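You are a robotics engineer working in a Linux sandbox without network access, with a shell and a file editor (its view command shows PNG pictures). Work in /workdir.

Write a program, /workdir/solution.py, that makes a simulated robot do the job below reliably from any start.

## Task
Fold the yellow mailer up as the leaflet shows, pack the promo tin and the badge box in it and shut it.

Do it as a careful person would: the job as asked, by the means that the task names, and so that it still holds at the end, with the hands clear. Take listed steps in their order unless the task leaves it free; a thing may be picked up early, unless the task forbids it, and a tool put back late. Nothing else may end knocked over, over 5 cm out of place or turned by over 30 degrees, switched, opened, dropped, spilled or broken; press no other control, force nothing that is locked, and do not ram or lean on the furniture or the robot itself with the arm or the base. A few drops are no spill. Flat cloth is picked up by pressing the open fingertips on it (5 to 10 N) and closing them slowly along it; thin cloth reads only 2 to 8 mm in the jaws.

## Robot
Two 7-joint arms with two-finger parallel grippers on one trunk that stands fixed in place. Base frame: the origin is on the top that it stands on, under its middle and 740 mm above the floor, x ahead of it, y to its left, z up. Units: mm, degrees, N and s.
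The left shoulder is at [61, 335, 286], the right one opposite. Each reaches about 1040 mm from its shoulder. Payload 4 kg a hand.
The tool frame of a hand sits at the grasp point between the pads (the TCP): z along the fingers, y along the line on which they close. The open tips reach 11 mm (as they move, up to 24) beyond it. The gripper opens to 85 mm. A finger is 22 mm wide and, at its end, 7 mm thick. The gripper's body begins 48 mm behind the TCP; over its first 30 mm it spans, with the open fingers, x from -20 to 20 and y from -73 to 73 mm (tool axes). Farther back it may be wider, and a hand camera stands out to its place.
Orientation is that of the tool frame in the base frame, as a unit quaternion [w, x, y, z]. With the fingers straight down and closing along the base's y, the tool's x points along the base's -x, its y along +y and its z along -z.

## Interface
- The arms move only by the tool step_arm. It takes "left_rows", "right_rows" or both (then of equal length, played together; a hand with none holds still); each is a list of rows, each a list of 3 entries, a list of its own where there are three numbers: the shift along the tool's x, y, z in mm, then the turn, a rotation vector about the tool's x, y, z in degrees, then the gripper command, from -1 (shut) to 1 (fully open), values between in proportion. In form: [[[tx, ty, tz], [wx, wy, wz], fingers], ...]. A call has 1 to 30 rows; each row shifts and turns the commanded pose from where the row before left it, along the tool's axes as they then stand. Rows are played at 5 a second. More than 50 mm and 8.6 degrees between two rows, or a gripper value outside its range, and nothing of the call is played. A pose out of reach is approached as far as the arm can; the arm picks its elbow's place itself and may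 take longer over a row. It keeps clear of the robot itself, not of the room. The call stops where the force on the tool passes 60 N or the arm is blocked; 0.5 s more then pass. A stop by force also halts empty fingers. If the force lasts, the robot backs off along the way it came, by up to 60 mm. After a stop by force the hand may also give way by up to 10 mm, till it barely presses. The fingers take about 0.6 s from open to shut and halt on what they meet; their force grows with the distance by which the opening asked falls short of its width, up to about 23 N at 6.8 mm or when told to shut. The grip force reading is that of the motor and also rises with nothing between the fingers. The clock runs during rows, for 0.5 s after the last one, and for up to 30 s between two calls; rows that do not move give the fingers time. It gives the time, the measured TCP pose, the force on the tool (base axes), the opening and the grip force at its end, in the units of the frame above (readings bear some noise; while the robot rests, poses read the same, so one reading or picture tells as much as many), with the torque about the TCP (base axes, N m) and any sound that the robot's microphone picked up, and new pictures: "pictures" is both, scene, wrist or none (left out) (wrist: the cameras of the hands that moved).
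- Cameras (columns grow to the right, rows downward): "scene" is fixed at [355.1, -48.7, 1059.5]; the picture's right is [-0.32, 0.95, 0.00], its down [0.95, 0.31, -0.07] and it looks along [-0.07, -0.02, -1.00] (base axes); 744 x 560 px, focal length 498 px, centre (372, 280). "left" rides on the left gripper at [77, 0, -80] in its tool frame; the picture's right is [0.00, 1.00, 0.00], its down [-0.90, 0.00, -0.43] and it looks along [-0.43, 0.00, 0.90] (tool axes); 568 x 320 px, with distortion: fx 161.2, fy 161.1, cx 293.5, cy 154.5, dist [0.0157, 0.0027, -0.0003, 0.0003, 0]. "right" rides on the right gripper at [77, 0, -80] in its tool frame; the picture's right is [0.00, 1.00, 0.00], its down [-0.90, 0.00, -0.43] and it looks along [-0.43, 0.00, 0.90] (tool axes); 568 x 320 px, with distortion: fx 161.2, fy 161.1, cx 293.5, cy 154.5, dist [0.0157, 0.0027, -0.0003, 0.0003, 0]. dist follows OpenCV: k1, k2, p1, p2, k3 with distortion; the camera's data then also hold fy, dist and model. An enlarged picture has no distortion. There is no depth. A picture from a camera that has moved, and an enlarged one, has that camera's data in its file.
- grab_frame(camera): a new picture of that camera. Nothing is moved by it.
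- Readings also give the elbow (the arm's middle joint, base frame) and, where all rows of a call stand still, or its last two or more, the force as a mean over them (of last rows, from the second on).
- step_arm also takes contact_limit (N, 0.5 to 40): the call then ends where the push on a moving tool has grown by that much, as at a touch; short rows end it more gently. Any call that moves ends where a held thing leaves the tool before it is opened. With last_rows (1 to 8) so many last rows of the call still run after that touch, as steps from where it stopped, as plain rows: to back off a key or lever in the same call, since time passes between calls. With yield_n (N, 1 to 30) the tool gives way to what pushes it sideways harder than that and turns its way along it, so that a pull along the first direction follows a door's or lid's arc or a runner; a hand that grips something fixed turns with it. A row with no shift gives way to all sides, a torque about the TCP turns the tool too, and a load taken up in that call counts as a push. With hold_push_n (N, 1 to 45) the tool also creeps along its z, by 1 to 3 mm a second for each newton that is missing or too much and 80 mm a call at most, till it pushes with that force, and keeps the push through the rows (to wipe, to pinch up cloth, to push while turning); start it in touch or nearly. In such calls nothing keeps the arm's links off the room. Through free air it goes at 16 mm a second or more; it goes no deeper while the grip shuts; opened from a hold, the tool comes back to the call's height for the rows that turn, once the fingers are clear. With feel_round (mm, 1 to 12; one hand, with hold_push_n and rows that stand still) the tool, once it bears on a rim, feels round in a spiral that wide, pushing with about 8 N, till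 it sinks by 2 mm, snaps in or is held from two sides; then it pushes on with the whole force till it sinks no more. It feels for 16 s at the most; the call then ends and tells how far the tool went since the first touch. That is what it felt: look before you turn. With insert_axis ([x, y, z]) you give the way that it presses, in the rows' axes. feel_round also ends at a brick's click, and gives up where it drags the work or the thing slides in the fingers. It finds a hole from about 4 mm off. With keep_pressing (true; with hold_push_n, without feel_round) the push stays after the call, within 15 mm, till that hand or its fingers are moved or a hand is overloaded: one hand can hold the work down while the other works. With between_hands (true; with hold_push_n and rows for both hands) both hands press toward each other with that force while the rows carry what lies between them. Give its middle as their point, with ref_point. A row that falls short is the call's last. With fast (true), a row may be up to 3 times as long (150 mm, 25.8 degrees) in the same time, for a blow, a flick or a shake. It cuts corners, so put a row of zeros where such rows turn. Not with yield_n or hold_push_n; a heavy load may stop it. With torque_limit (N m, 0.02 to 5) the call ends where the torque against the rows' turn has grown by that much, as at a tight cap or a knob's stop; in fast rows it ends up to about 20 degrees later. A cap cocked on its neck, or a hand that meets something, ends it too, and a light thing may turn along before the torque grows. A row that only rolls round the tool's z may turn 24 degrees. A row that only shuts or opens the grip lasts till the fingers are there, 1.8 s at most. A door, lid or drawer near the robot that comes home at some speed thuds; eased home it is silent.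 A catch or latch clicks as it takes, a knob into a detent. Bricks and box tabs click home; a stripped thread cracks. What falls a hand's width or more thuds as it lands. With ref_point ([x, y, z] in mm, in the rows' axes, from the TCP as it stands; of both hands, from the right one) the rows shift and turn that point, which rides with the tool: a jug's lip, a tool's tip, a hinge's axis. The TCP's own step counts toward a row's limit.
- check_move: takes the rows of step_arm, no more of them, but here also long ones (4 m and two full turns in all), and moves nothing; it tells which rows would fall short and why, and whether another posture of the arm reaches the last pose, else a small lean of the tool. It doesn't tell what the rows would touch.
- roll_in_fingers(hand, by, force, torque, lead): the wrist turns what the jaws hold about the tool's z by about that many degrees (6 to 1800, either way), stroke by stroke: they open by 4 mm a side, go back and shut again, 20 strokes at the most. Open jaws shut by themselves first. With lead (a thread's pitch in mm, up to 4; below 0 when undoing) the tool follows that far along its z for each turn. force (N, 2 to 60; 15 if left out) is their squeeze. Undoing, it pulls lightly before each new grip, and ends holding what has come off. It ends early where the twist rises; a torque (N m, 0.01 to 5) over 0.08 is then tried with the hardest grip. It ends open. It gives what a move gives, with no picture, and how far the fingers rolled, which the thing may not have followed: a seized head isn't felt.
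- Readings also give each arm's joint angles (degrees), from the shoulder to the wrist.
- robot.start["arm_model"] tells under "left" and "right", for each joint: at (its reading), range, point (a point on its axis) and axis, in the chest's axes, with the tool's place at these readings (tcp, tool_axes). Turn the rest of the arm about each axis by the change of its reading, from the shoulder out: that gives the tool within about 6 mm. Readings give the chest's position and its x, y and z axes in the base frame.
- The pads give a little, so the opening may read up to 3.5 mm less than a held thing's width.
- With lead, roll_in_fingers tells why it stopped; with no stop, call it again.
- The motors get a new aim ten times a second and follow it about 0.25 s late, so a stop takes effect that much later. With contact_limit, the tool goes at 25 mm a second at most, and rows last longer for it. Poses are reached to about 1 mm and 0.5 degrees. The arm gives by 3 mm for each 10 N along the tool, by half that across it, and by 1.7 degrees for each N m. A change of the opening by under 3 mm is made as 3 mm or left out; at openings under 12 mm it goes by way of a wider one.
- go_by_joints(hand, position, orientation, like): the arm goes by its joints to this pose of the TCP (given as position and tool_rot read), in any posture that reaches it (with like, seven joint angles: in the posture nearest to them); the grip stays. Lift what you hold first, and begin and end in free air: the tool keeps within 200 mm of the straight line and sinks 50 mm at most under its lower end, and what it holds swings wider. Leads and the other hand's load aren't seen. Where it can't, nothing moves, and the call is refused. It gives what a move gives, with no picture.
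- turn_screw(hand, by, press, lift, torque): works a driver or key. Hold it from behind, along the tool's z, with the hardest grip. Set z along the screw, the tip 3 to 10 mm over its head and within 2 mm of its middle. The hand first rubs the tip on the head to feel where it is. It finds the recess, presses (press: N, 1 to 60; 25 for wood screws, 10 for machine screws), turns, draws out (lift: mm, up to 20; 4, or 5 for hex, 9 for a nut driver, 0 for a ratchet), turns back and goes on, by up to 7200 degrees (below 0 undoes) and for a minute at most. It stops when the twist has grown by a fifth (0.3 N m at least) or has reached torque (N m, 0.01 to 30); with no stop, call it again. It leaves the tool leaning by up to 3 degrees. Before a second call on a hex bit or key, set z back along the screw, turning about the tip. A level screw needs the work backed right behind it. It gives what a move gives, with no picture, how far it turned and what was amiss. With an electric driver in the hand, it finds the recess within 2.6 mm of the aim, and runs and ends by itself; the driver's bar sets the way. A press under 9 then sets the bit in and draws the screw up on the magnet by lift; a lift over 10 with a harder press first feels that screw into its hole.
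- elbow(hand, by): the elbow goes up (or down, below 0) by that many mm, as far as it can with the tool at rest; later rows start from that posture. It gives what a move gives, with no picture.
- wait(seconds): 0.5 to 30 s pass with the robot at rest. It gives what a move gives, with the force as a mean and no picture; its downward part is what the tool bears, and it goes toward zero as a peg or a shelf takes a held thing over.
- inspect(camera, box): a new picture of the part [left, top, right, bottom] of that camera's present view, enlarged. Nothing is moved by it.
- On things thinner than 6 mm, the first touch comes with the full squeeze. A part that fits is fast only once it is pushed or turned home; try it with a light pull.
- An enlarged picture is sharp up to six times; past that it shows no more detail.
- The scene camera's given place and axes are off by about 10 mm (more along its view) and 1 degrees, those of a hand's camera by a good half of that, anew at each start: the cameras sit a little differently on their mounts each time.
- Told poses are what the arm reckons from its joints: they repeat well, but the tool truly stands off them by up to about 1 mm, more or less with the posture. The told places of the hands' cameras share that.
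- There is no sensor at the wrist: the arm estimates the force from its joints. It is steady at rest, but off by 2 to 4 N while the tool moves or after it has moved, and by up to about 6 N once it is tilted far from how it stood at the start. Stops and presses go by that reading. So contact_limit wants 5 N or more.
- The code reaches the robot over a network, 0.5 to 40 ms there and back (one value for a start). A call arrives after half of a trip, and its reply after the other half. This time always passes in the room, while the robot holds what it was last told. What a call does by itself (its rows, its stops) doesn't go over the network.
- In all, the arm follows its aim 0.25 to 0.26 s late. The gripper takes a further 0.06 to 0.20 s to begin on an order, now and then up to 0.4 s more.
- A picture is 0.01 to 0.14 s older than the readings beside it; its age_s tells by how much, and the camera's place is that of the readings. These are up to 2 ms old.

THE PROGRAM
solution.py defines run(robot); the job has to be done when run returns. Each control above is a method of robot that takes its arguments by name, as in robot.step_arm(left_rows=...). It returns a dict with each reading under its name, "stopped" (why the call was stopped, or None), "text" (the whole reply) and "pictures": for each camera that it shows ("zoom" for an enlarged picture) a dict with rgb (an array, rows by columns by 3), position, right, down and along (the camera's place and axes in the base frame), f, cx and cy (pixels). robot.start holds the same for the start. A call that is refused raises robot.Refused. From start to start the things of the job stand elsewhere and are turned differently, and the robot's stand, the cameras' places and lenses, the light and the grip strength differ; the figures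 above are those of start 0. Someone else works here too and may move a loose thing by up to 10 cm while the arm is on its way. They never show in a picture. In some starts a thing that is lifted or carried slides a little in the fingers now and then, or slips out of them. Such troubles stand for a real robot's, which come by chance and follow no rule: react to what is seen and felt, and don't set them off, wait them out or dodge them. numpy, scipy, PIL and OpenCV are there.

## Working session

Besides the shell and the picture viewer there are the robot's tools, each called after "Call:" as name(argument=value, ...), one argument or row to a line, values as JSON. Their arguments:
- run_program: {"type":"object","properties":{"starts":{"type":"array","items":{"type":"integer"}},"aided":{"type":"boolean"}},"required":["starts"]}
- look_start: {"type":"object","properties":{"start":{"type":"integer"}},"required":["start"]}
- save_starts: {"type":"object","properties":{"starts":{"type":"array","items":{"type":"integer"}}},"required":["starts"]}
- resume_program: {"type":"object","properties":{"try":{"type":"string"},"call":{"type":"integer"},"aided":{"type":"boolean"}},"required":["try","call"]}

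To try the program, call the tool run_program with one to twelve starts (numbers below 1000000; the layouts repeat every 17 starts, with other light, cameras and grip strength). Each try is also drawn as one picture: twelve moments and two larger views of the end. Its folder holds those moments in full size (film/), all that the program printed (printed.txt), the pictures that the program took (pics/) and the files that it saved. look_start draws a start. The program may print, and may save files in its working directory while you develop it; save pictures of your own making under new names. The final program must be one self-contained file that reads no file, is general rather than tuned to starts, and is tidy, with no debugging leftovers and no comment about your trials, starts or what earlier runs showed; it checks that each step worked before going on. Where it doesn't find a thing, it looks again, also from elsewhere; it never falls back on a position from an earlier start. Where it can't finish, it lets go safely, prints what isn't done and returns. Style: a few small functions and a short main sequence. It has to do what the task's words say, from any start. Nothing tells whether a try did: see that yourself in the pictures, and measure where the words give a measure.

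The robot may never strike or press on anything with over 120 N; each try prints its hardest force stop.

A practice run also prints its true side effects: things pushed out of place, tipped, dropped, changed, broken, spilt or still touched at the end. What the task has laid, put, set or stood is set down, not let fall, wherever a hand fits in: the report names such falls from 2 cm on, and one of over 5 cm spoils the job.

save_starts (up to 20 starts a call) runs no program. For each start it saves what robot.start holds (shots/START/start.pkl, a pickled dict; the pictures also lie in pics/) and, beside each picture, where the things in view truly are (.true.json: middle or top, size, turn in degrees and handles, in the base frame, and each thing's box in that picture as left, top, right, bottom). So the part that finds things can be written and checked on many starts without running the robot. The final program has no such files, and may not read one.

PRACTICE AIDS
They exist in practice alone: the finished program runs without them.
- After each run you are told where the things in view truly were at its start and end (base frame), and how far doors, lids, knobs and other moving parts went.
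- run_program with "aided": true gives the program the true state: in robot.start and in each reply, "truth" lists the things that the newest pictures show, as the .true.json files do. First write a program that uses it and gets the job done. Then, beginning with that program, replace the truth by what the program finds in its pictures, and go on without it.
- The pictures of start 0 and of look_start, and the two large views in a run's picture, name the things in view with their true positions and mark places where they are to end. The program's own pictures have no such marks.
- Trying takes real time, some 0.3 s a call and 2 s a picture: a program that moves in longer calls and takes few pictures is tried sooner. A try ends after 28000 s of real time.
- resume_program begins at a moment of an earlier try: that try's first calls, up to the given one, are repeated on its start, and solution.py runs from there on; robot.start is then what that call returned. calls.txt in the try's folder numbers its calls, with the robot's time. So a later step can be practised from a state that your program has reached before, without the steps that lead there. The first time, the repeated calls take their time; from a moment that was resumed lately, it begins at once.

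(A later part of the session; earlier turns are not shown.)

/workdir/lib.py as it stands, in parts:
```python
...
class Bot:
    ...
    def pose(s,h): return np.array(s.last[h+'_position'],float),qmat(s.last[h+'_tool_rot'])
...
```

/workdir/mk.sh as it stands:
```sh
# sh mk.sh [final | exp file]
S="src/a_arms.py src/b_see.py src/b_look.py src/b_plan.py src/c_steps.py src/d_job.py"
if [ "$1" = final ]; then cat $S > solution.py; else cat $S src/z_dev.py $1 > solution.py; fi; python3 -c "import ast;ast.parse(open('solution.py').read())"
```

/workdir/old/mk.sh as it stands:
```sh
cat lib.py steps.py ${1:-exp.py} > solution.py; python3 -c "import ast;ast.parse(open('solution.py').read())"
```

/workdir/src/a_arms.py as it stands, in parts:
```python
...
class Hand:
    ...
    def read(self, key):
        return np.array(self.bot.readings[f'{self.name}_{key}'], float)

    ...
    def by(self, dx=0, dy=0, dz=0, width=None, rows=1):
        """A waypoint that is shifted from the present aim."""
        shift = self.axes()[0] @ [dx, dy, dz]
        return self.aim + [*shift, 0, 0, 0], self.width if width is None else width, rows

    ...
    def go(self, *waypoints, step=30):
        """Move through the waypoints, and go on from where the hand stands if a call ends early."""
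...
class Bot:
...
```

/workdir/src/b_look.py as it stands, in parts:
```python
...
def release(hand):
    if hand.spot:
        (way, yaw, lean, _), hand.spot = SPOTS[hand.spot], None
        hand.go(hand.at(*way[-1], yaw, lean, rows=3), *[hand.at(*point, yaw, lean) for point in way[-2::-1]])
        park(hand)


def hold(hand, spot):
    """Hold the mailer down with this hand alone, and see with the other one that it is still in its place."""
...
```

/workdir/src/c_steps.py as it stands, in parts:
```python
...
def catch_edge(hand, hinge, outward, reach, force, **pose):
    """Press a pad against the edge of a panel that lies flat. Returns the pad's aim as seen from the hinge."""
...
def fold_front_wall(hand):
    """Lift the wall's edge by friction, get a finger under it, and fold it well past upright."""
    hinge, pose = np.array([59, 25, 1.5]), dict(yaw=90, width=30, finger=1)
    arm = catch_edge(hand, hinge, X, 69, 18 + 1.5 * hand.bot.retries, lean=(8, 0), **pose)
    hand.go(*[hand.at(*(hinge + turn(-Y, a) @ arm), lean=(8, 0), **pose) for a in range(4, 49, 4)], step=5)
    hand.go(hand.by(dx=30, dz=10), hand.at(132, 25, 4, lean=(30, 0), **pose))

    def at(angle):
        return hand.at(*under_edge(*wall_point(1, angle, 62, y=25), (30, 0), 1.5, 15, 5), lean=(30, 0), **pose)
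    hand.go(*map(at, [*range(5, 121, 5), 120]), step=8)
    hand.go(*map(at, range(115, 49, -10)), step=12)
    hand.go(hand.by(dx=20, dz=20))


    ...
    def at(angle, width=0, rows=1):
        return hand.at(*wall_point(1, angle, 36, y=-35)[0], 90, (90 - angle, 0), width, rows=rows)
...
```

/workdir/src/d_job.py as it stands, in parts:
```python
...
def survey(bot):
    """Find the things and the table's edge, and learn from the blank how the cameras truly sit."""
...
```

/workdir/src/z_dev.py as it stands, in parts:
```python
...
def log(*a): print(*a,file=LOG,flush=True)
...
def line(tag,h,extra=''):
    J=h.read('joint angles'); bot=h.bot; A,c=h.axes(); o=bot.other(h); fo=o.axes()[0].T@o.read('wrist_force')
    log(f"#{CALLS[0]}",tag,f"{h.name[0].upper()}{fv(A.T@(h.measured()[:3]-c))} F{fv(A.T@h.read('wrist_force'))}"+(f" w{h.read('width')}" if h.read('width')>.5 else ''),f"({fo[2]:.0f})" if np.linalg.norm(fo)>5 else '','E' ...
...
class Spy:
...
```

Call:
resume_program(
  try="081_start123",
  call=33,
  aided=true,
)

```text
start 123: the program ran to its end; ended at 87 s after 0 calls; force stops 1, the hardest at 60 N; side effects: mailer is still touched; picture: runs/085_start123/film.png
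truly, at the start (base frame, mm): yellow mailer middle [285.0, -117.0, 2.0], turned 117.0 degrees; promo tin middle [145.0, 207.0, 10.0], turned -63.0 degrees; yellow mailer inside top [281.0, -119.0, 3.0], turned 117.0 degrees; badge box middle [228.0, -387.0, 10.0], turned -40.0 degrees; yellow mailer front wall middle [365.0, -76.0, 2.0], turned to 0.0 degrees (shut 90.0, open 0.0); yellow mailer left front ear middle [417.0, -180.0, 2.0], turned to -0.0 degrees (shut 90.0, open 0.0); yellow mailer left inner wall middle [373.0, -290.0, 2.0], turned to 0.0 degrees (shut 90.0, open 0.0); yellow mailer left wall top middle [358.0, -260.0, 2.0], turned to 0.0 degrees (shut 90.0, open 0.0); yellow mailer right front ear middle [311.0, 27.0, 2.0], turned to -0.0 degrees (shut 90.0, open 0.0); yellow mailer left outer wall middle [342.0, -229.0, 2.0], turned to -0.0 degrees (shut 90.0, open 0.0); yellow mailer left back ear middle [258.0, -261.0, 2.0], turned to 0.0 degrees (shut 90.0, open 0.0); yellow mailer right outer wall middle [228.0, -6.0, 2.0], turned to -0.0 degrees (shut 90.0, open 0.0); yellow mailer left lid wing middle [172.0, -293.0, 2.0], turned to 0.0 degrees (shut 90.0, open 0.0)
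truly, at the end (base frame, mm): yellow mailer middle [280.0, -119.0, 2.0], turned 116.0 degrees; promo tin middle [145.0, 207.0, 10.0], turned -63.0 degrees; yellow mailer inside top [277.0, -121.0, 3.0], turned 116.0 degrees; badge box middle [228.0, -387.0, 10.0], turned -40.0 degrees; yellow mailer front wall middle [361.0, -80.0, 2.0], turned to -0.0 degrees (shut 90.0, open 0.0); yellow mailer back wall middle [199.0, -160.0, 2.0], turned to 0.1 degrees (shut 90.0, open 0.0); yellow mailer left front ear middle [411.0, -184.0, 2.0], turned to 0.0 degrees (shut 90.0, open 0.0); yellow mailer right outer wall middle [225.0, -7.0, 2.0], turned to 0.3 degrees (shut 90.0, open 0.0); yellow mailer right back ear middle [149.0, -55.0, 2.0], turned to 0.1 degrees (shut 90.0, open 0.0); yellow mailer right front ear middle [309.0, 24.0, 2.0], turned to 0.0 degrees (shut 90.0, open 0.0); yellow mailer left outer wall middle [335.0, -232.0, 2.0], turned to 0.4 degrees (shut 90.0, open 0.0); yellow mailer right wall top middle [209.0, 24.0, 2.0], turned to -0.0 degrees (shut 90.0, open 0.0); yellow mailer left back ear middle [251.0, -263.0, 2.0], turned to 0.5 degrees (shut 90.0, open 0.0); yellow mailer lid middle [119.0, -199.0, 2.0], turned to -0.1 degrees (shut 90.0, open 0.0); yellow mailer left wall top middle [351.0, -263.0, 2.0], turned to -0.0 degrees (shut 90.0, open 0.0); yellow mailer right lid wing middle [72.0, -105.0, 2.0], turned to 0.0 degrees (shut 90.0, open 0.0)
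truly, parts that move: yellow mailer front wall turns from 90 (shut) to 0 (open) degrees: 0 at the start, 0 to 1.2 on the way, -0 at the end; yellow mailer left front ear turns from 90 (shut) to 0 (open) degrees: -0 at the start, -0 to -0 on the way, 0 at the end; yellow mailer left inner wall turns from 90 (shut) to 0 (open) degrees: 0 at the start, 0 to 0 on the way, 0 at the end; yellow mailer left wall top turns from 90 (shut) to 0 (open) degrees: 0 at the start, 0 to 0 on the way, -0 at the end; yellow mailer right front ear turns from 90 (shut) to 0 (open) degrees: -0 at the start, -0 to -0 on the way, 0 at the end; yellow mailer left outer wall turns from 90 (shut) to 0 (open) degrees: -0 at the start, -0 to 0.4 on the way, 0.4 at the end; yellow mailer left back ear turns from 90 (shut) to 0 (open) degrees: 0 at the start, 0 to 0.5 on the way, 0.5 at the end; yellow mailer right outer wall turns from 90 (shut) to 0 (open) degrees: -0 at the start, -0 to 0.3 on the way, 0.3 at the end
stopped in row 2 (left hand): the force on the tool passed its limit at 60 N (the readings are from after the stop); the commanded pose is now the measured one
t: 86.6
left_position: [247.1, -116.1, 27.0]
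left_tool_rot: [0.013, -0.145, 0.988, -0.051]
left_wrist_force: [-1.7, 0.1, 2.1]
left_moment: [0.12, -0.15, 0.03]
left_width: 0.0
left_finger_force: 25.5
left_joint angles: [45.5, 47.6, -33.5, 104.4, 45.1, 35.3, 57.1]
left_elbow: [280.1, 115.1, 572.1]
right_position: [391.2, -94.0, 26.0]
right_tool_rot: [0.045, 0.851, -0.523, -0.028]
right_wrist_force: [2.1, -0.2, -0.6]
right_moment: [-0.1, 0.18, -0.11]
right_width: 29.9
right_finger_force: 0.1
right_joint angles: [30.8, 41.4, -5.5, 107.6, 4.5, 37.2, -102.1]
right_elbow: [301.0, -192.1, 602.1]
right joints allow a turn about the tool's z of: [100.0, -330.0]
chest position: [0.1, -0.0, 285.6]
chest axes: [[1.0, 0.0, 0.0], [0.0, 1.0, 0.0], [0.0, 0.0, 1.0]]
stops so far: 1, the hardest at 60 N
stopped in row 2 (left hand): the force on the tool passed its limit at 60 N (the readings are from after the stop); the commanded pose is now the measured one
{'name': 'yellow mailer', 'centre': [280.0, -119.0, 2.0], 'size': [186.0, 118.0, 3.0], 'yaw': 116.0, 'tilt': 0, 'foot_top_z': [0.0, 3.0]}
{'name': 'yellow mailer front wall', 'centre': [361.0, -80.0, 2.0], 'moves': 'turns', 'axis': [0.44, -0.9, 0.0], 'pivot': [333.0, -93.0, 2.0], 'now': -0.0, 'shut_open': [90.0, 0.0]}
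```

Call:
resume_program(
  try="081_start123",
  call=32,
  aided=true,
)

```text
start 123: the program ran to its end; ended at 86 s after 0 calls; force stops 0; side effects: mailer is still touched; mailer front is still touched; picture: runs/086_start123/film.png
truly, at the start (base frame, mm): yellow mailer middle [285.0, -117.0, 2.0], turned 117.0 degrees; promo tin middle [145.0, 207.0, 10.0], turned -63.0 degrees; yellow mailer inside top [281.0, -119.0, 3.0], turned 117.0 degrees; badge box middle [228.0, -387.0, 10.0], turned -40.0 degrees; yellow mailer front wall middle [365.0, -76.0, 2.0], turned to 0.0 degrees (shut 90.0, open 0.0); yellow mailer left front ear middle [417.0, -180.0, 2.0], turned to -0.0 degrees (shut 90.0, open 0.0); yellow mailer left inner wall middle [373.0, -290.0, 2.0], turned to 0.0 degrees (shut 90.0, open 0.0); yellow mailer left wall top middle [358.0, -260.0, 2.0], turned to 0.0 degrees (shut 90.0, open 0.0); yellow mailer right front ear middle [311.0, 27.0, 2.0], turned to -0.0 degrees (shut 90.0, open 0.0); yellow mailer left outer wall middle [342.0, -229.0, 2.0], turned to -0.0 degrees (shut 90.0, open 0.0); yellow mailer left back ear middle [258.0, -261.0, 2.0], turned to 0.0 degrees (shut 90.0, open 0.0); yellow mailer right outer wall middle [228.0, -6.0, 2.0], turned to -0.0 degrees (shut 90.0, open 0.0); yellow mailer left lid wing middle [172.0, -293.0, 2.0], turned to 0.0 degrees (shut 90.0, open 0.0)
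truly, at the end (base frame, mm): yellow mailer middle [284.0, -118.0, 2.0], turned 117.0 degrees; promo tin middle [145.0, 207.0, 10.0], turned -63.0 degrees; yellow mailer inside top [281.0, -120.0, 3.0], turned 117.0 degrees; badge box middle [228.0, -387.0, 10.0], turned -40.0 degrees; yellow mailer front wall middle [365.0, -77.0, 2.0], turned to 1.1 degrees (shut 90.0, open 0.0); yellow mailer back wall middle [203.0, -159.0, 2.0], turned to 0.0 degrees (shut 90.0, open 0.0); yellow mailer left front ear middle [416.0, -182.0, 2.0], turned to -0.0 degrees (shut 90.0, open 0.0); yellow mailer right outer wall middle [228.0, -6.0, 2.0], turned to 0.0 degrees (shut 90.0, open 0.0); yellow mailer right back ear middle [152.0, -55.0, 2.0], turned to 0.0 degrees (shut 90.0, open 0.0); yellow mailer right front ear middle [312.0, 26.0, 2.0], turned to 0.0 degrees (shut 90.0, open 0.0); yellow mailer right wall top middle [212.0, 25.0, 2.0], turned to -0.0 degrees (shut 90.0, open 0.0); yellow mailer left outer wall middle [341.0, -230.0, 2.0], turned to 0.0 degrees (shut 90.0, open 0.0); yellow mailer left back ear middle [257.0, -262.0, 2.0], turned to 0.0 degrees (shut 90.0, open 0.0); yellow mailer lid middle [124.0, -199.0, 2.0], turned to -0.0 degrees (shut 90.0, open 0.0); yellow mailer left wall top middle [356.0, -261.0, 2.0], turned to -0.0 degrees (shut 90.0, open 0.0); yellow mailer right lid wing middle [76.0, -105.0, 2.0], turned to 0.0 degrees (shut 90.0, open 0.0)
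truly, parts that move: yellow mailer front wall turns from 90 (shut) to 0 (open) degrees: 0 at the start, 0 to 1.2 on the way, 1.1 at the end; yellow mailer left front ear turns from 90 (shut) to 0 (open) degrees: -0 at the start, -0 to -0 on the way, -0 at the end; yellow mailer left inner wall turns from 90 (shut) to 0 (open) degrees: 0 at the start, 0 to 0 on the way, 0 at the end; yellow mailer left wall top turns from 90 (shut) to 0 (open) degrees: 0 at the start, 0 to 0 on the way, -0 at the end; yellow mailer right front ear turns from 90 (shut) to 0 (open) degrees: -0 at the start, -0 to -0 on the way, 0 at the end; yellow mailer left outer wall turns from 90 (shut) to 0 (open) degrees: -0 at the start, -0 to -0 on the way, 0 at the end; yellow mailer left back ear turns from 90 (shut) to 0 (open) degrees: 0 at the start, 0 to 0 on the way, 0 at the end; yellow mailer right outer wall turns from 90 (shut) to 0 (open) degrees: -0 at the start, -0 to -0 on the way, 0 at the end
None
t: 85.5
left_position: [247.9, -115.8, 26.3]
left_tool_rot: [0.014, -0.145, 0.988, -0.052]
left_wrist_force: [-4.4, 3.0, 39.6]
left_moment: [-0.02, 0.12, 0.05]
left_width: 0.0
left_finger_force: 21.6
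left_joint angles: [45.5, 47.6, -33.4, 104.5, 45.3, 35.2, 57.1]
left_elbow: [281.1, 115.1, 572.1]
right_position: [392.0, -93.0, 26.8]
right_tool_rot: [0.047, 0.85, -0.523, -0.027]
right_wrist_force: [17.3, 4.4, 1.3]
right_moment: [0.19, -0.18, -0.14]
right_width: 32.5
right_finger_force: 8.3
right_joint angles: [30.9, 41.5, -5.6, 107.2, 4.6, 37.8, -102.3]
right_elbow: [302.0, -192.1, 601.1]
right joints allow a turn about the tool's z of: [100.0, -340.0]
chest position: [-0.0, -0.0, 285.6]
chest axes: [[1.0, 0.0, 0.0004], [0.0, 1.0, -0.0001], [-0.0004, 0.0001, 1.0]]
{'name': 'yellow mailer', 'centre': [284.0, -118.0, 2.0], 'size': [186.0, 118.0, 3.0], 'yaw': 117.0, 'tilt': 0, 'foot_top_z': [0.0, 3.0]}
{'name': 'yellow mailer front wall', 'centre': [365.0, -77.0, 2.0], 'moves': 'turns', 'axis': [0.45, -0.89, 0.0], 'pivot': [337.0, -91.0, 2.0], 'now': 1.1, 'shut_open': [90.0, 0.0]}
```

```bash
cd /workdir && python3 - <<'EOF'
p='src/c_steps.py'; s=open(p).read()
s=s.replace("""    hinge, pose = np.array([59, 25, 1.5]), dict(yaw=90, width=30, finger=1)
    arm = catch_edge(hand, hinge, X, 69, 18""","""    hinge, pose, holder = np.array([59, 25, 1.5]), dict(yaw=90, width=30, finger=1), hand.bot.other(hand)
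    holder.go(holder.by(dx=4, rows=3))  # against the push: the table's friction alone barely bears it
    arm = catch_edge(hand, hinge, X, 69, 18""")
s=s.replace("""    hand.go(hand.by(dx=30, dz=10), hand.at(132, 25, 4, lean=(30, 0), **pose))
""","""    hand.go(hand.by(dx=30, dz=10), hand.at(132, 25, 4, lean=(30, 0), **pose))
    holder.go(holder.by(dx=-4, rows=3))
""")
open(p,'w').write(s)
EOF
cat > src/exp.py <<'EOF'
def run(robot):
    bot=Bot(Spy(robot)); survey(bot)
    sense=1 if bot.mailer.pose[2]>0 else -1
    other,hand=bot.hands[::sense]
    hold(other,'blank')
    ce=catch_edge
    def c(*a,**k):
        r=ce(*a,**k); line('holder',other); return r
    globals()['catch_edge']=c
    try: fold_front_wall(hand); release(other)
    except Trouble as e: log(e); line('holder',other)
EOF
sh mk.sh src/exp.py
```

```text
(no output)
```

Call:
run_program(
  starts=[123,122,106],
  aided=true,
)

```text
start 123: the program ran to its end; ended at 116 s after 44 calls; force stops 0; side effects: none; picture: runs/087_start123/film.png
truly, at the start (base frame, mm): yellow mailer middle [285.0, -117.0, 2.0], turned 117.0 degrees; promo tin middle [145.0, 207.0, 10.0], turned -63.0 degrees; yellow mailer inside top [281.0, -119.0, 3.0], turned 117.0 degrees; badge box middle [228.0, -387.0, 10.0], turned -40.0 degrees; yellow mailer front wall middle [365.0, -76.0, 2.0], turned to 0.0 degrees (shut 90.0, open 0.0); yellow mailer left front ear middle [417.0, -180.0, 2.0], turned to -0.0 degrees (shut 90.0, open 0.0); yellow mailer left inner wall middle [373.0, -290.0, 2.0], turned to 0.0 degrees (shut 90.0, open 0.0); yellow mailer left wall top middle [358.0, -260.0, 2.0], turned to 0.0 degrees (shut 90.0, open 0.0); yellow mailer right front ear middle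 [311.0, 27.0, 2.0], turned to -0.0 degrees (shut 90.0, open 0.0); yellow mailer left outer wall middle [342.0, -229.0, 2.0], turned to -0.0 degrees (shut 90.0, open 0.0); yellow mailer left back ear middle [258.0, -261.0, 2.0], turned to 0.0 degrees (shut 90.0, open 0.0); yellow mailer right outer wall middle [228.0, -6.0, 2.0], turned to -0.0 degrees (shut 90.0, open 0.0); yellow mailer left lid wing middle [172.0, -293.0, 2.0], turned to 0.0 degrees (shut 90.0, open 0.0)
truly, at the end (base frame, mm): yellow mailer middle [284.0, -117.0, 2.0], turned 117.0 degrees; promo tin middle [145.0, 207.0, 10.0], turned -63.0 degrees; yellow mailer inside top [281.0, -119.0, 3.0], turned 117.0 degrees; badge box middle [228.0, -387.0, 10.0], turned -40.0 degrees; yellow mailer front wall middle [352.0, -83.0, 28.0], turned to 58.3 degrees (shut 90.0, open 0.0); yellow mailer left front ear middle [404.0, -187.0, 27.0], turned to -0.0 degrees (shut 90.0, open 0.0); yellow mailer right front ear middle [299.0, 20.0, 27.0], turned to 0.0 degrees (shut 90.0, open 0.0); yellow mailer left outer wall middle [341.0, -229.0, 2.0], turned to 0.0 degrees (shut 90.0, open 0.0); yellow mailer left wall top middle [357.0, -260.0, 2.0], turned to -0.0 degrees (shut 90.0, open 0.0); yellow mailer right outer wall middle [228.0, -6.0, 2.0], turned to 0.0 degrees (shut 90.0, open 0.0); yellow mailer back wall middle [204.0, -158.0, 2.0], turned to 0.0 degrees (shut 90.0, open 0.0); yellow mailer left inner wall middle [372.0, -290.0, 2.0], turned to -0.0 degrees (shut 90.0, open 0.0); yellow mailer right wall top middle [212.0, 25.0, 2.0], turned to -0.0 degrees (shut 90.0, open 0.0); yellow mailer left back ear middle [258.0, -261.0, 2.0], turned to 0.0 degrees (shut 90.0, open 0.0); yellow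 mailer right back ear middle [152.0, -54.0, 2.0], turned to 0.0 degrees (shut 90.0, open 0.0); yellow mailer right inner wall middle [196.0, 56.0, 2.0], turned to -0.0 degrees (shut 90.0, open 0.0)
truly, parts that move: yellow mailer front wall turns from 90 (shut) to 0 (open) degrees: 0 at the start, 0 to 117.3 on the way, 58.3 at the end; yellow mailer left front ear turns from 90 (shut) to 0 (open) degrees: -0 at the start, -0 to -0 on the way, -0 at the end; yellow mailer left inner wall turns from 90 (shut) to 0 (open) degrees: 0 at the start, 0 to 0 on the way, -0 at the end; yellow mailer left wall top turns from 90 (shut) to 0 (open) degrees: 0 at the start, 0 to 0 on the way, -0 at the end; yellow mailer right front ear turns from 90 (shut) to 0 (open) degrees: -0 at the start, -0 to -0 on the way, 0 at the end; yellow mailer left outer wall turns from 90 (shut) to 0 (open) degrees: -0 at the start, -0 to -0 on the way, 0 at the end; yellow mailer left back ear turns from 90 (shut) to 0 (open) degrees: 0 at the start, 0 to 0 on the way, 0 at the end; yellow mailer right outer wall turns from 90 (shut) to 0 (open) degrees: -0 at the start, -0 to -0 on the way, 0 at the end

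start 122: the program ran to its end; ended at 116 s after 41 calls; force stops 0; side effects: none; picture: runs/087_start122/film.png
truly, at the start (base frame, mm): yellow mailer middle [228.0, -77.0, 2.0], turned 103.0 degrees; promo tin middle [152.0, 239.0, 10.0], turned -137.0 degrees; yellow mailer inside top [224.0, -78.0, 3.0], turned 103.0 degrees; badge box middle [205.0, -372.0, 10.0], turned -47.0 degrees; yellow mailer left inner wall middle [273.0, -266.0, 2.0], turned to 0.0 degrees (shut 90.0, open 0.0); yellow mailer left wall top middle [265.0, -232.0, 2.0], turned to 0.0 degrees (shut 90.0, open 0.0); yellow mailer left front ear middle [342.0, -169.0, 2.0], turned to -0.0 degrees (shut 90.0, open 0.0); yellow mailer left outer wall middle [257.0, -198.0, 2.0], turned to -0.0 degrees (shut 90.0, open 0.0); yellow mailer front wall middle [316.0, -56.0, 2.0], turned to 0.0 degrees (shut 90.0, open 0.0); yellow mailer right front ear middle [288.0, 57.0, 2.0], turned to -0.0 degrees (shut 90.0, open 0.0); yellow mailer left back ear middle [168.0, -211.0, 2.0], turned to 0.0 degrees (shut 90.0, open 0.0)
truly, at the end (base frame, mm): yellow mailer middle [228.0, -77.0, 2.0], turned 103.0 degrees; promo tin middle [152.0, 239.0, 10.0], turned -137.0 degrees; yellow mailer inside top [224.0, -78.0, 3.0], turned 103.0 degrees; badge box middle [205.0, -372.0, 10.0], turned -47.0 degrees; yellow mailer front wall middle [302.0, -60.0, 28.0], turned to 58.1 degrees (shut 90.0, open 0.0); yellow mailer left front ear middle [328.0, -173.0, 27.0], turned to -0.0 degrees (shut 90.0, open 0.0); yellow mailer right front ear middle [274.0, 53.0, 27.0], turned to 0.0 degrees (shut 90.0, open 0.0); yellow mailer left outer wall middle [257.0, -199.0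, 2.0], turned to 0.0 degrees (shut 90.0, open 0.0); yellow mailer left wall top middle [265.0, -233.0, 2.0], turned to -0.0 degrees (shut 90.0, open 0.0); yellow mailer right outer wall middle [199.0, 44.0, 2.0], turned to 0.0 degrees (shut 90.0, open 0.0); yellow mailer back wall middle [140.0, -98.0, 2.0], turned to 0.0 degrees (shut 90.0, open 0.0); yellow mailer left inner wall middle [273.0, -266.0, 2.0], turned to -0.0 degrees (shut 90.0, open 0.0); yellow mailer right wall top middle [191.0, 78.0, 2.0], turned to -0.0 degrees (shut 90.0, open 0.0); yellow mailer left back ear middle [168.0, -211.0, 2.0], turned to 0.0 degrees (shut 90.0, open 0.0); yellow mailer right back ear middle [115.0, 15.0, 2.0], turned to 0.0 degrees (shut 90.0, open 0.0); yellow mailer right inner wall middle [183.0, 112.0, 2.0], turned to -0.0 degrees (shut 90.0, open 0.0)
truly, parts that move: yellow mailer left inner wall turns from 90 (shut) to 0 (open) degrees: 0 at the start, 0 to 0 on the way, -0 at the end; yellow mailer left wall top turns from 90 (shut) to 0 (open) degrees: 0 at the start, 0 to 0 on the way, -0 at the end; yellow mailer left front ear turns from 90 (shut) to 0 (open) degrees: -0 at the start, -0 to -0 on the way, -0 at the end; yellow mailer left outer wall turns from 90 (shut) to 0 (open) degrees: -0 at the start, -0 to -0 on the way, 0 at the end; yellow mailer front wall turns from 90 (shut) to 0 (open) degrees: 0 at the start, 0 to 116.6 on the way, 58.1 at the end; yellow mailer right front ear turns from 90 (shut) to 0 (open) degrees: -0 at the start, -0 to -0 on the way, 0 at the end; yellow mailer left back ear turns from 90 (shut) to 0 (open) degrees: 0 at the start, 0 to 0 on the way, 0 at the end; yellow mailer right inner wall turns from 90 (shut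) to 0 (open) degrees: 0 at the start, 0 to 0 on the way, -0 at the end

start 106: the program ran to its end; ended at 117 s after 44 calls; force stops 0; side effects: none; picture: runs/087_start106/film.png
truly, at the start (base frame, mm): yellow mailer middle [285.0, -117.0, 2.0], turned 117.0 degrees; promo tin middle [145.0, 207.0, 10.0], turned -63.0 degrees; yellow mailer inside top [281.0, -119.0, 3.0], turned 117.0 degrees; badge box middle [228.0, -387.0, 10.0], turned -40.0 degrees; yellow mailer right front ear middle [311.0, 27.0, 2.0], turned to -0.0 degrees (shut 90.0, open 0.0); yellow mailer front wall middle [365.0, -76.0, 2.0], turned to 0.0 degrees (shut 90.0, open 0.0); yellow mailer right outer wall middle [228.0, -6.0, 2.0], turned to -0.0 degrees (shut 90.0, open 0.0); yellow mailer right wall top middle [212.0, 25.0, 2.0], turned to 0.0 degrees (shut 90.0, open 0.0); yellow mailer left front ear middle [417.0, -180.0, 2.0], turned to -0.0 degrees (shut 90.0, open 0.0); yellow mailer right inner wall middle [197.0, 56.0, 2.0], turned to 0.0 degrees (shut 90.0, open 0.0); yellow mailer right back ear middle [153.0, -54.0, 2.0], turned to 0.0 degrees (shut 90.0, open 0.0); yellow mailer left outer wall middle [342.0, -229.0, 2.0], turned to -0.0 degrees (shut 90.0, open 0.0); yellow mailer back wall middle [204.0, -159.0, 2.0], turned to -0.0 degrees (shut 90.0, open 0.0); yellow mailer left inner wall middle [373.0, -290.0, 2.0], turned to 0.0 degrees (shut 90.0, open 0.0); yellow mailer left wall top middle [358.0, -260.0, 2.0], turned to 0.0 degrees (shut 90.0, open 0.0); yellow mailer left back ear middle [258.0, -261.0, 2.0], turned to 0.0 degrees (shut 90.0, open 0.0)
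truly, at the end (base frame, mm): yellow mailer middle [285.0, -117.0, 2.0], turned 117.0 degrees; promo tin middle [145.0, 207.0, 10.0], turned -63.0 degrees; yellow mailer inside top [281.0, -119.0, 3.0], turned 117.0 degrees; badge box middle [228.0, -387.0, 10.0], turned -40.0 degrees; yellow mailer front wall middle [352.0, -83.0, 28.0], turned to 57.3 degrees (shut 90.0, open 0.0); yellow mailer left front ear middle [404.0, -187.0, 27.0], turned to -0.0 degrees (shut 90.0, open 0.0); yellow mailer right front ear middle [299.0, 20.0, 27.0], turned to 0.0 degrees (shut 90.0, open 0.0); yellow mailer left outer wall middle [341.0, -229.0, 2.0], turned to 0.0 degrees (shut 90.0, open 0.0); yellow mailer left wall top middle [357.0, -260.0, 2.0], turned to -0.0 degrees (shut 90.0, open 0.0); yellow mailer right outer wall middle [228.0, -6.0, 2.0], turned to 0.0 degrees (shut 90.0, open 0.0); yellow mailer back wall middle [204.0, -158.0, 2.0], turned to 0.0 degrees (shut 90.0, open 0.0); yellow mailer left inner wall middle [372.0, -291.0, 2.0], turned to -0.0 degrees (shut 90.0, open 0.0); yellow mailer right wall top middle [212.0, 25.0, 2.0], turned to -0.0 degrees (shut 90.0, open 0.0); yellow mailer left back ear middle [258.0, -261.0, 2.0], turned to 0.0 degrees (shut 90.0, open 0.0); yellow mailer right back ear middle [153.0, -54.0, 2.0], turned to 0.0 degrees (shut 90.0, open 0.0); yellow mailer right inner wall middle [197.0, 56.0, 2.0], turned to -0.0 degrees (shut 90.0, open 0.0)
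truly, parts that move: yellow mailer right front ear turns from 90 (shut) to 0 (open) degrees: -0 at the start, -0 to -0 on the way, 0 at the end; yellow mailer front wall turns from 90 (shut) to 0 (open) degrees: 0 at the start, 0 to 115.4 on the way, 57.3 at the end; yellow mailer right outer wall turns from 90 (shut) to 0 (open) degrees: -0 at the start, -0 to -0 on the way, 0 at the end; yellow mailer right wall top turns from 90 (shut) to 0 (open) degrees: 0 at the start, 0 to 0 on the way, -0 at the end; yellow mailer left front ear turns from 90 (shut) to 0 (open) degrees: -0 at the start, -0 to -0 on the way, -0 at the end; yellow mailer right inner wall turns from 90 (shut) to 0 (open) degrees: 0 at the start, 0 to 0 on the way, -0 at the end; yellow mailer right back ear turns from 90 (shut) to 0 (open) degrees: 0 at the start, 0 to 0 on the way, 0 at the end; yellow mailer left outer wall turns from 90 (shut) to 0 (open) degrees: -0 at the start, -0 to -0 on the way, 0 at the end
```

```bash
cd /workdir && for d in runs/087*; do echo $d; sed -n '/hold+7/,$p' $d/log.txt | cut -c1-200; done
```

```text
runs/087_start106
#18 hold+7 L[-30.5 15.6 6.5] F[-0.3 -1.1 0.9]     
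#23 hold+8 L[-30.3 14.8 2.9] F[-0.2 2.9 41.1]   bear True  
== #24 shot6 mailer q0.99 err[0.4 -0.8 0.2]
#25 fold_front_wall+3 L[-30.1 15.0 2.8] F[-5.3 2.6 40.7]     
#26 c+1 R[113.0 23.3 4.4] F[1.4 2.2 3.2] w30.1 (41)    
#31 c+1 R[113.7 23.5 1.8] F[-1.5 0.3 6.5] w30.1 (41)  bear True  
#36 c+1 R[104.0 23.9 2.4] F[15.2 0.5 1.1] w32.3 (41)  bear True  
#36 holder L[-30.1 14.8 2.8] F[-5.2 2.4 40.6] (1)    
#37 fold_front_wall+5 R[89.4 23.8 41.0] F[12.1 1.9 9.3] w32.0 (40)   fw=39 
#38 fold_front_wall+6 R[118.8 24.2 11.1] F[-1.2 -0.5 2.3] w30.1 (41)   fw=14 
#39 fold_front_wall+7 L[-30.3 14.8 2.9] F[0.6 1.6 40.6]     
#40 fold_front_wall+11 R[22.1 24.1 57.0] F[4.0 1.7 3.0] w30.4 (41)   fw=115 
#41 fold_front_wall+12 R[75.1 24.2 45.2] F[1.1 -0.7 1.1] w30.1 (41)   fw=57 
#42 fold_front_wall+13 R[94.6 23.9 65.7] F[-0.4 0.9 2.1] w30.1 (41)    
#43 release+3 L[-30.7 14.9 149.2] F[0.7 -0.9 -1.5]     
#44 park+5 L[203.7 210.1 189.4] F[-1.0 -2.1 -0.7]  E[0.3 0.0 -0.3 -0.2 -0.1 -0.1]   
runs/087_start122
#18 hold+7 L[-29.8 15.9 6.7] F[0.4 0.5 1.2]     
#21 hold+8 L[-29.8 15.8 2.8] F[0.1 6.8 41.2]   bear True  
== #22 shot6 mailer q1.00 err[0.9 -0.4 0.6]
#23 fold_front_wall+3 L[-30.1 16.2 2.8] F[-5.4 5.5 41.0]     
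#24 c+1 R[113.5 25.5 3.5] F[-0.2 1.2 0.0] w30.0 (41)    
#28 c+1 R[114.2 25.0 2.4] F[-1.2 0.1 5.4] w30.0 (41)  bear True  
#32 c+1 R[105.3 25.1 2.2] F[15.5 0.3 -0.3] w32.3 (41)  bear True  
#32 holder L[-30.0 15.9 2.8] F[-5.1 5.8 40.8] (-0)    
#33 fold_front_wall+5 R[89.5 25.5 42.4] F[14.5 3.8 6.1] w32.1 (41)   fw=41 
#34 fold_front_wall+6 R[119.4 24.9 10.6] F[-0.2 -0.4 0.6] w30.0 (41)   fw=15 
#35 fold_front_wall+7 L[-30.0 15.8 2.8] F[1.2 5.5 40.7]     
#36 fold_front_wall+11 R[22.1 24.9 56.1] F[5.2 0.3 -1.2] w30.4 (41)   fw=117 
#37 fold_front_wall+12 R[75.5 24.5 44.8] F[-0.3 0.5 -0.5] w30.0 (41)   fw=58 
#38 fold_front_wall+13 R[95.8 24.2 64.9] F[-0.6 1.1 -2.1] w30.0 (41)    
#39 release+3 L[-30.0 14.6 149.4] F[2.6 -0.5 -1.0]     
#41 park+5 L[203.1 239.2 189.9] F[-0.2 0.4 -1.2]  E[0.3 0.1 0.2 0.1 0.3 -0.1]   
runs/087_start123
#18 hold+7 L[-28.9 12.7 9.0] F[-2.6 -0.6 -1.2]     
#23 hold+8 L[-29.4 11.9 2.4] F[-1.4 1.9 39.1]   bear True  
== #24 shot6 mailer q1.00 err[0.3 -1.2 0.3]
#25 fold_front_wall+3 L[-28.6 12.2 2.4] F[-5.7 1.7 38.9]     
#26 c+1 R[112.5 24.4 4.9] F[0.8 1.7 0.2] w29.9 (39)    
#31 c+1 R[113.7 24.2 1.9] F[1.5 1.5 4.1] w29.9 (39)  bear True  
#36 c+1 R[104.7 24.3 2.3] F[18.3 1.4 0.0] w32.5 (39)  bear True  
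#36 holder L[-28.6 12.0 2.5] F[-5.6 1.6 38.7] (0)    
#37 fold_front_wall+5 R[89.4 24.4 42.3] F[15.1 2.7 5.7] w32.0 (39)   fw=40 
#38 fold_front_wall+6 R[118.7 24.4 11.8] F[0.8 3.0 1.4] w29.9 (39)   fw=15 
#39 fold_front_wall+7 L[-28.8 11.9 2.4] F[-1.2 1.8 39.1]     
#40 fold_front_wall+11 R[20.7 24.8 56.5] F[6.1 2.4 -1.8] w30.7 (39)   fw=117 
#41 fold_front_wall+12 R[73.9 24.2 45.4] F[1.2 2.1 -0.1] w29.9 (39)   fw=58 
#42 fold_front_wall+13 R[94.5 24.9 66.4] F[0.3 1.2 -0.5] w29.9 (39)    
#43 release+3 L[-28.4 13.3 152.3] F[-3.1 0.0 -1.0]    M[-1,2,2|-0|0] 
#44 park+5 L[204.0 209.6 189.6] F[-2.7 -0.2 -1.2]  E[0.4 -0.1 -0.1 0.5 0.3 0.2]  M[-1,2,2|-0|0] 
```

```bash
cd /workdir && sh mk.sh final && awk 'length>120' solution.py | wc -l; grep -n -E "open\(|pickle|truth|log\(|CHECKPOINT|TODO" solution.py; mkdir -p old/v088 && cp src/*.py old/v088/ && cp solution.py old/v088/solution_final.py; diff old/v080/solution_final.py solution.py
```

```text
0
726c726,727
<     hinge, pose = np.array([59, 25, 1.5]), dict(yaw=90, width=30, finger=1)
---
>     hinge, pose, holder = np.array([59, 25, 1.5]), dict(yaw=90, width=30, finger=1), hand.bot.other(hand)
>     holder.go(holder.by(dx=4, rows=3))  # against the push: the table's friction alone barely bears it
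729a731
>     holder.go(holder.by(dx=-4, rows=3))
```

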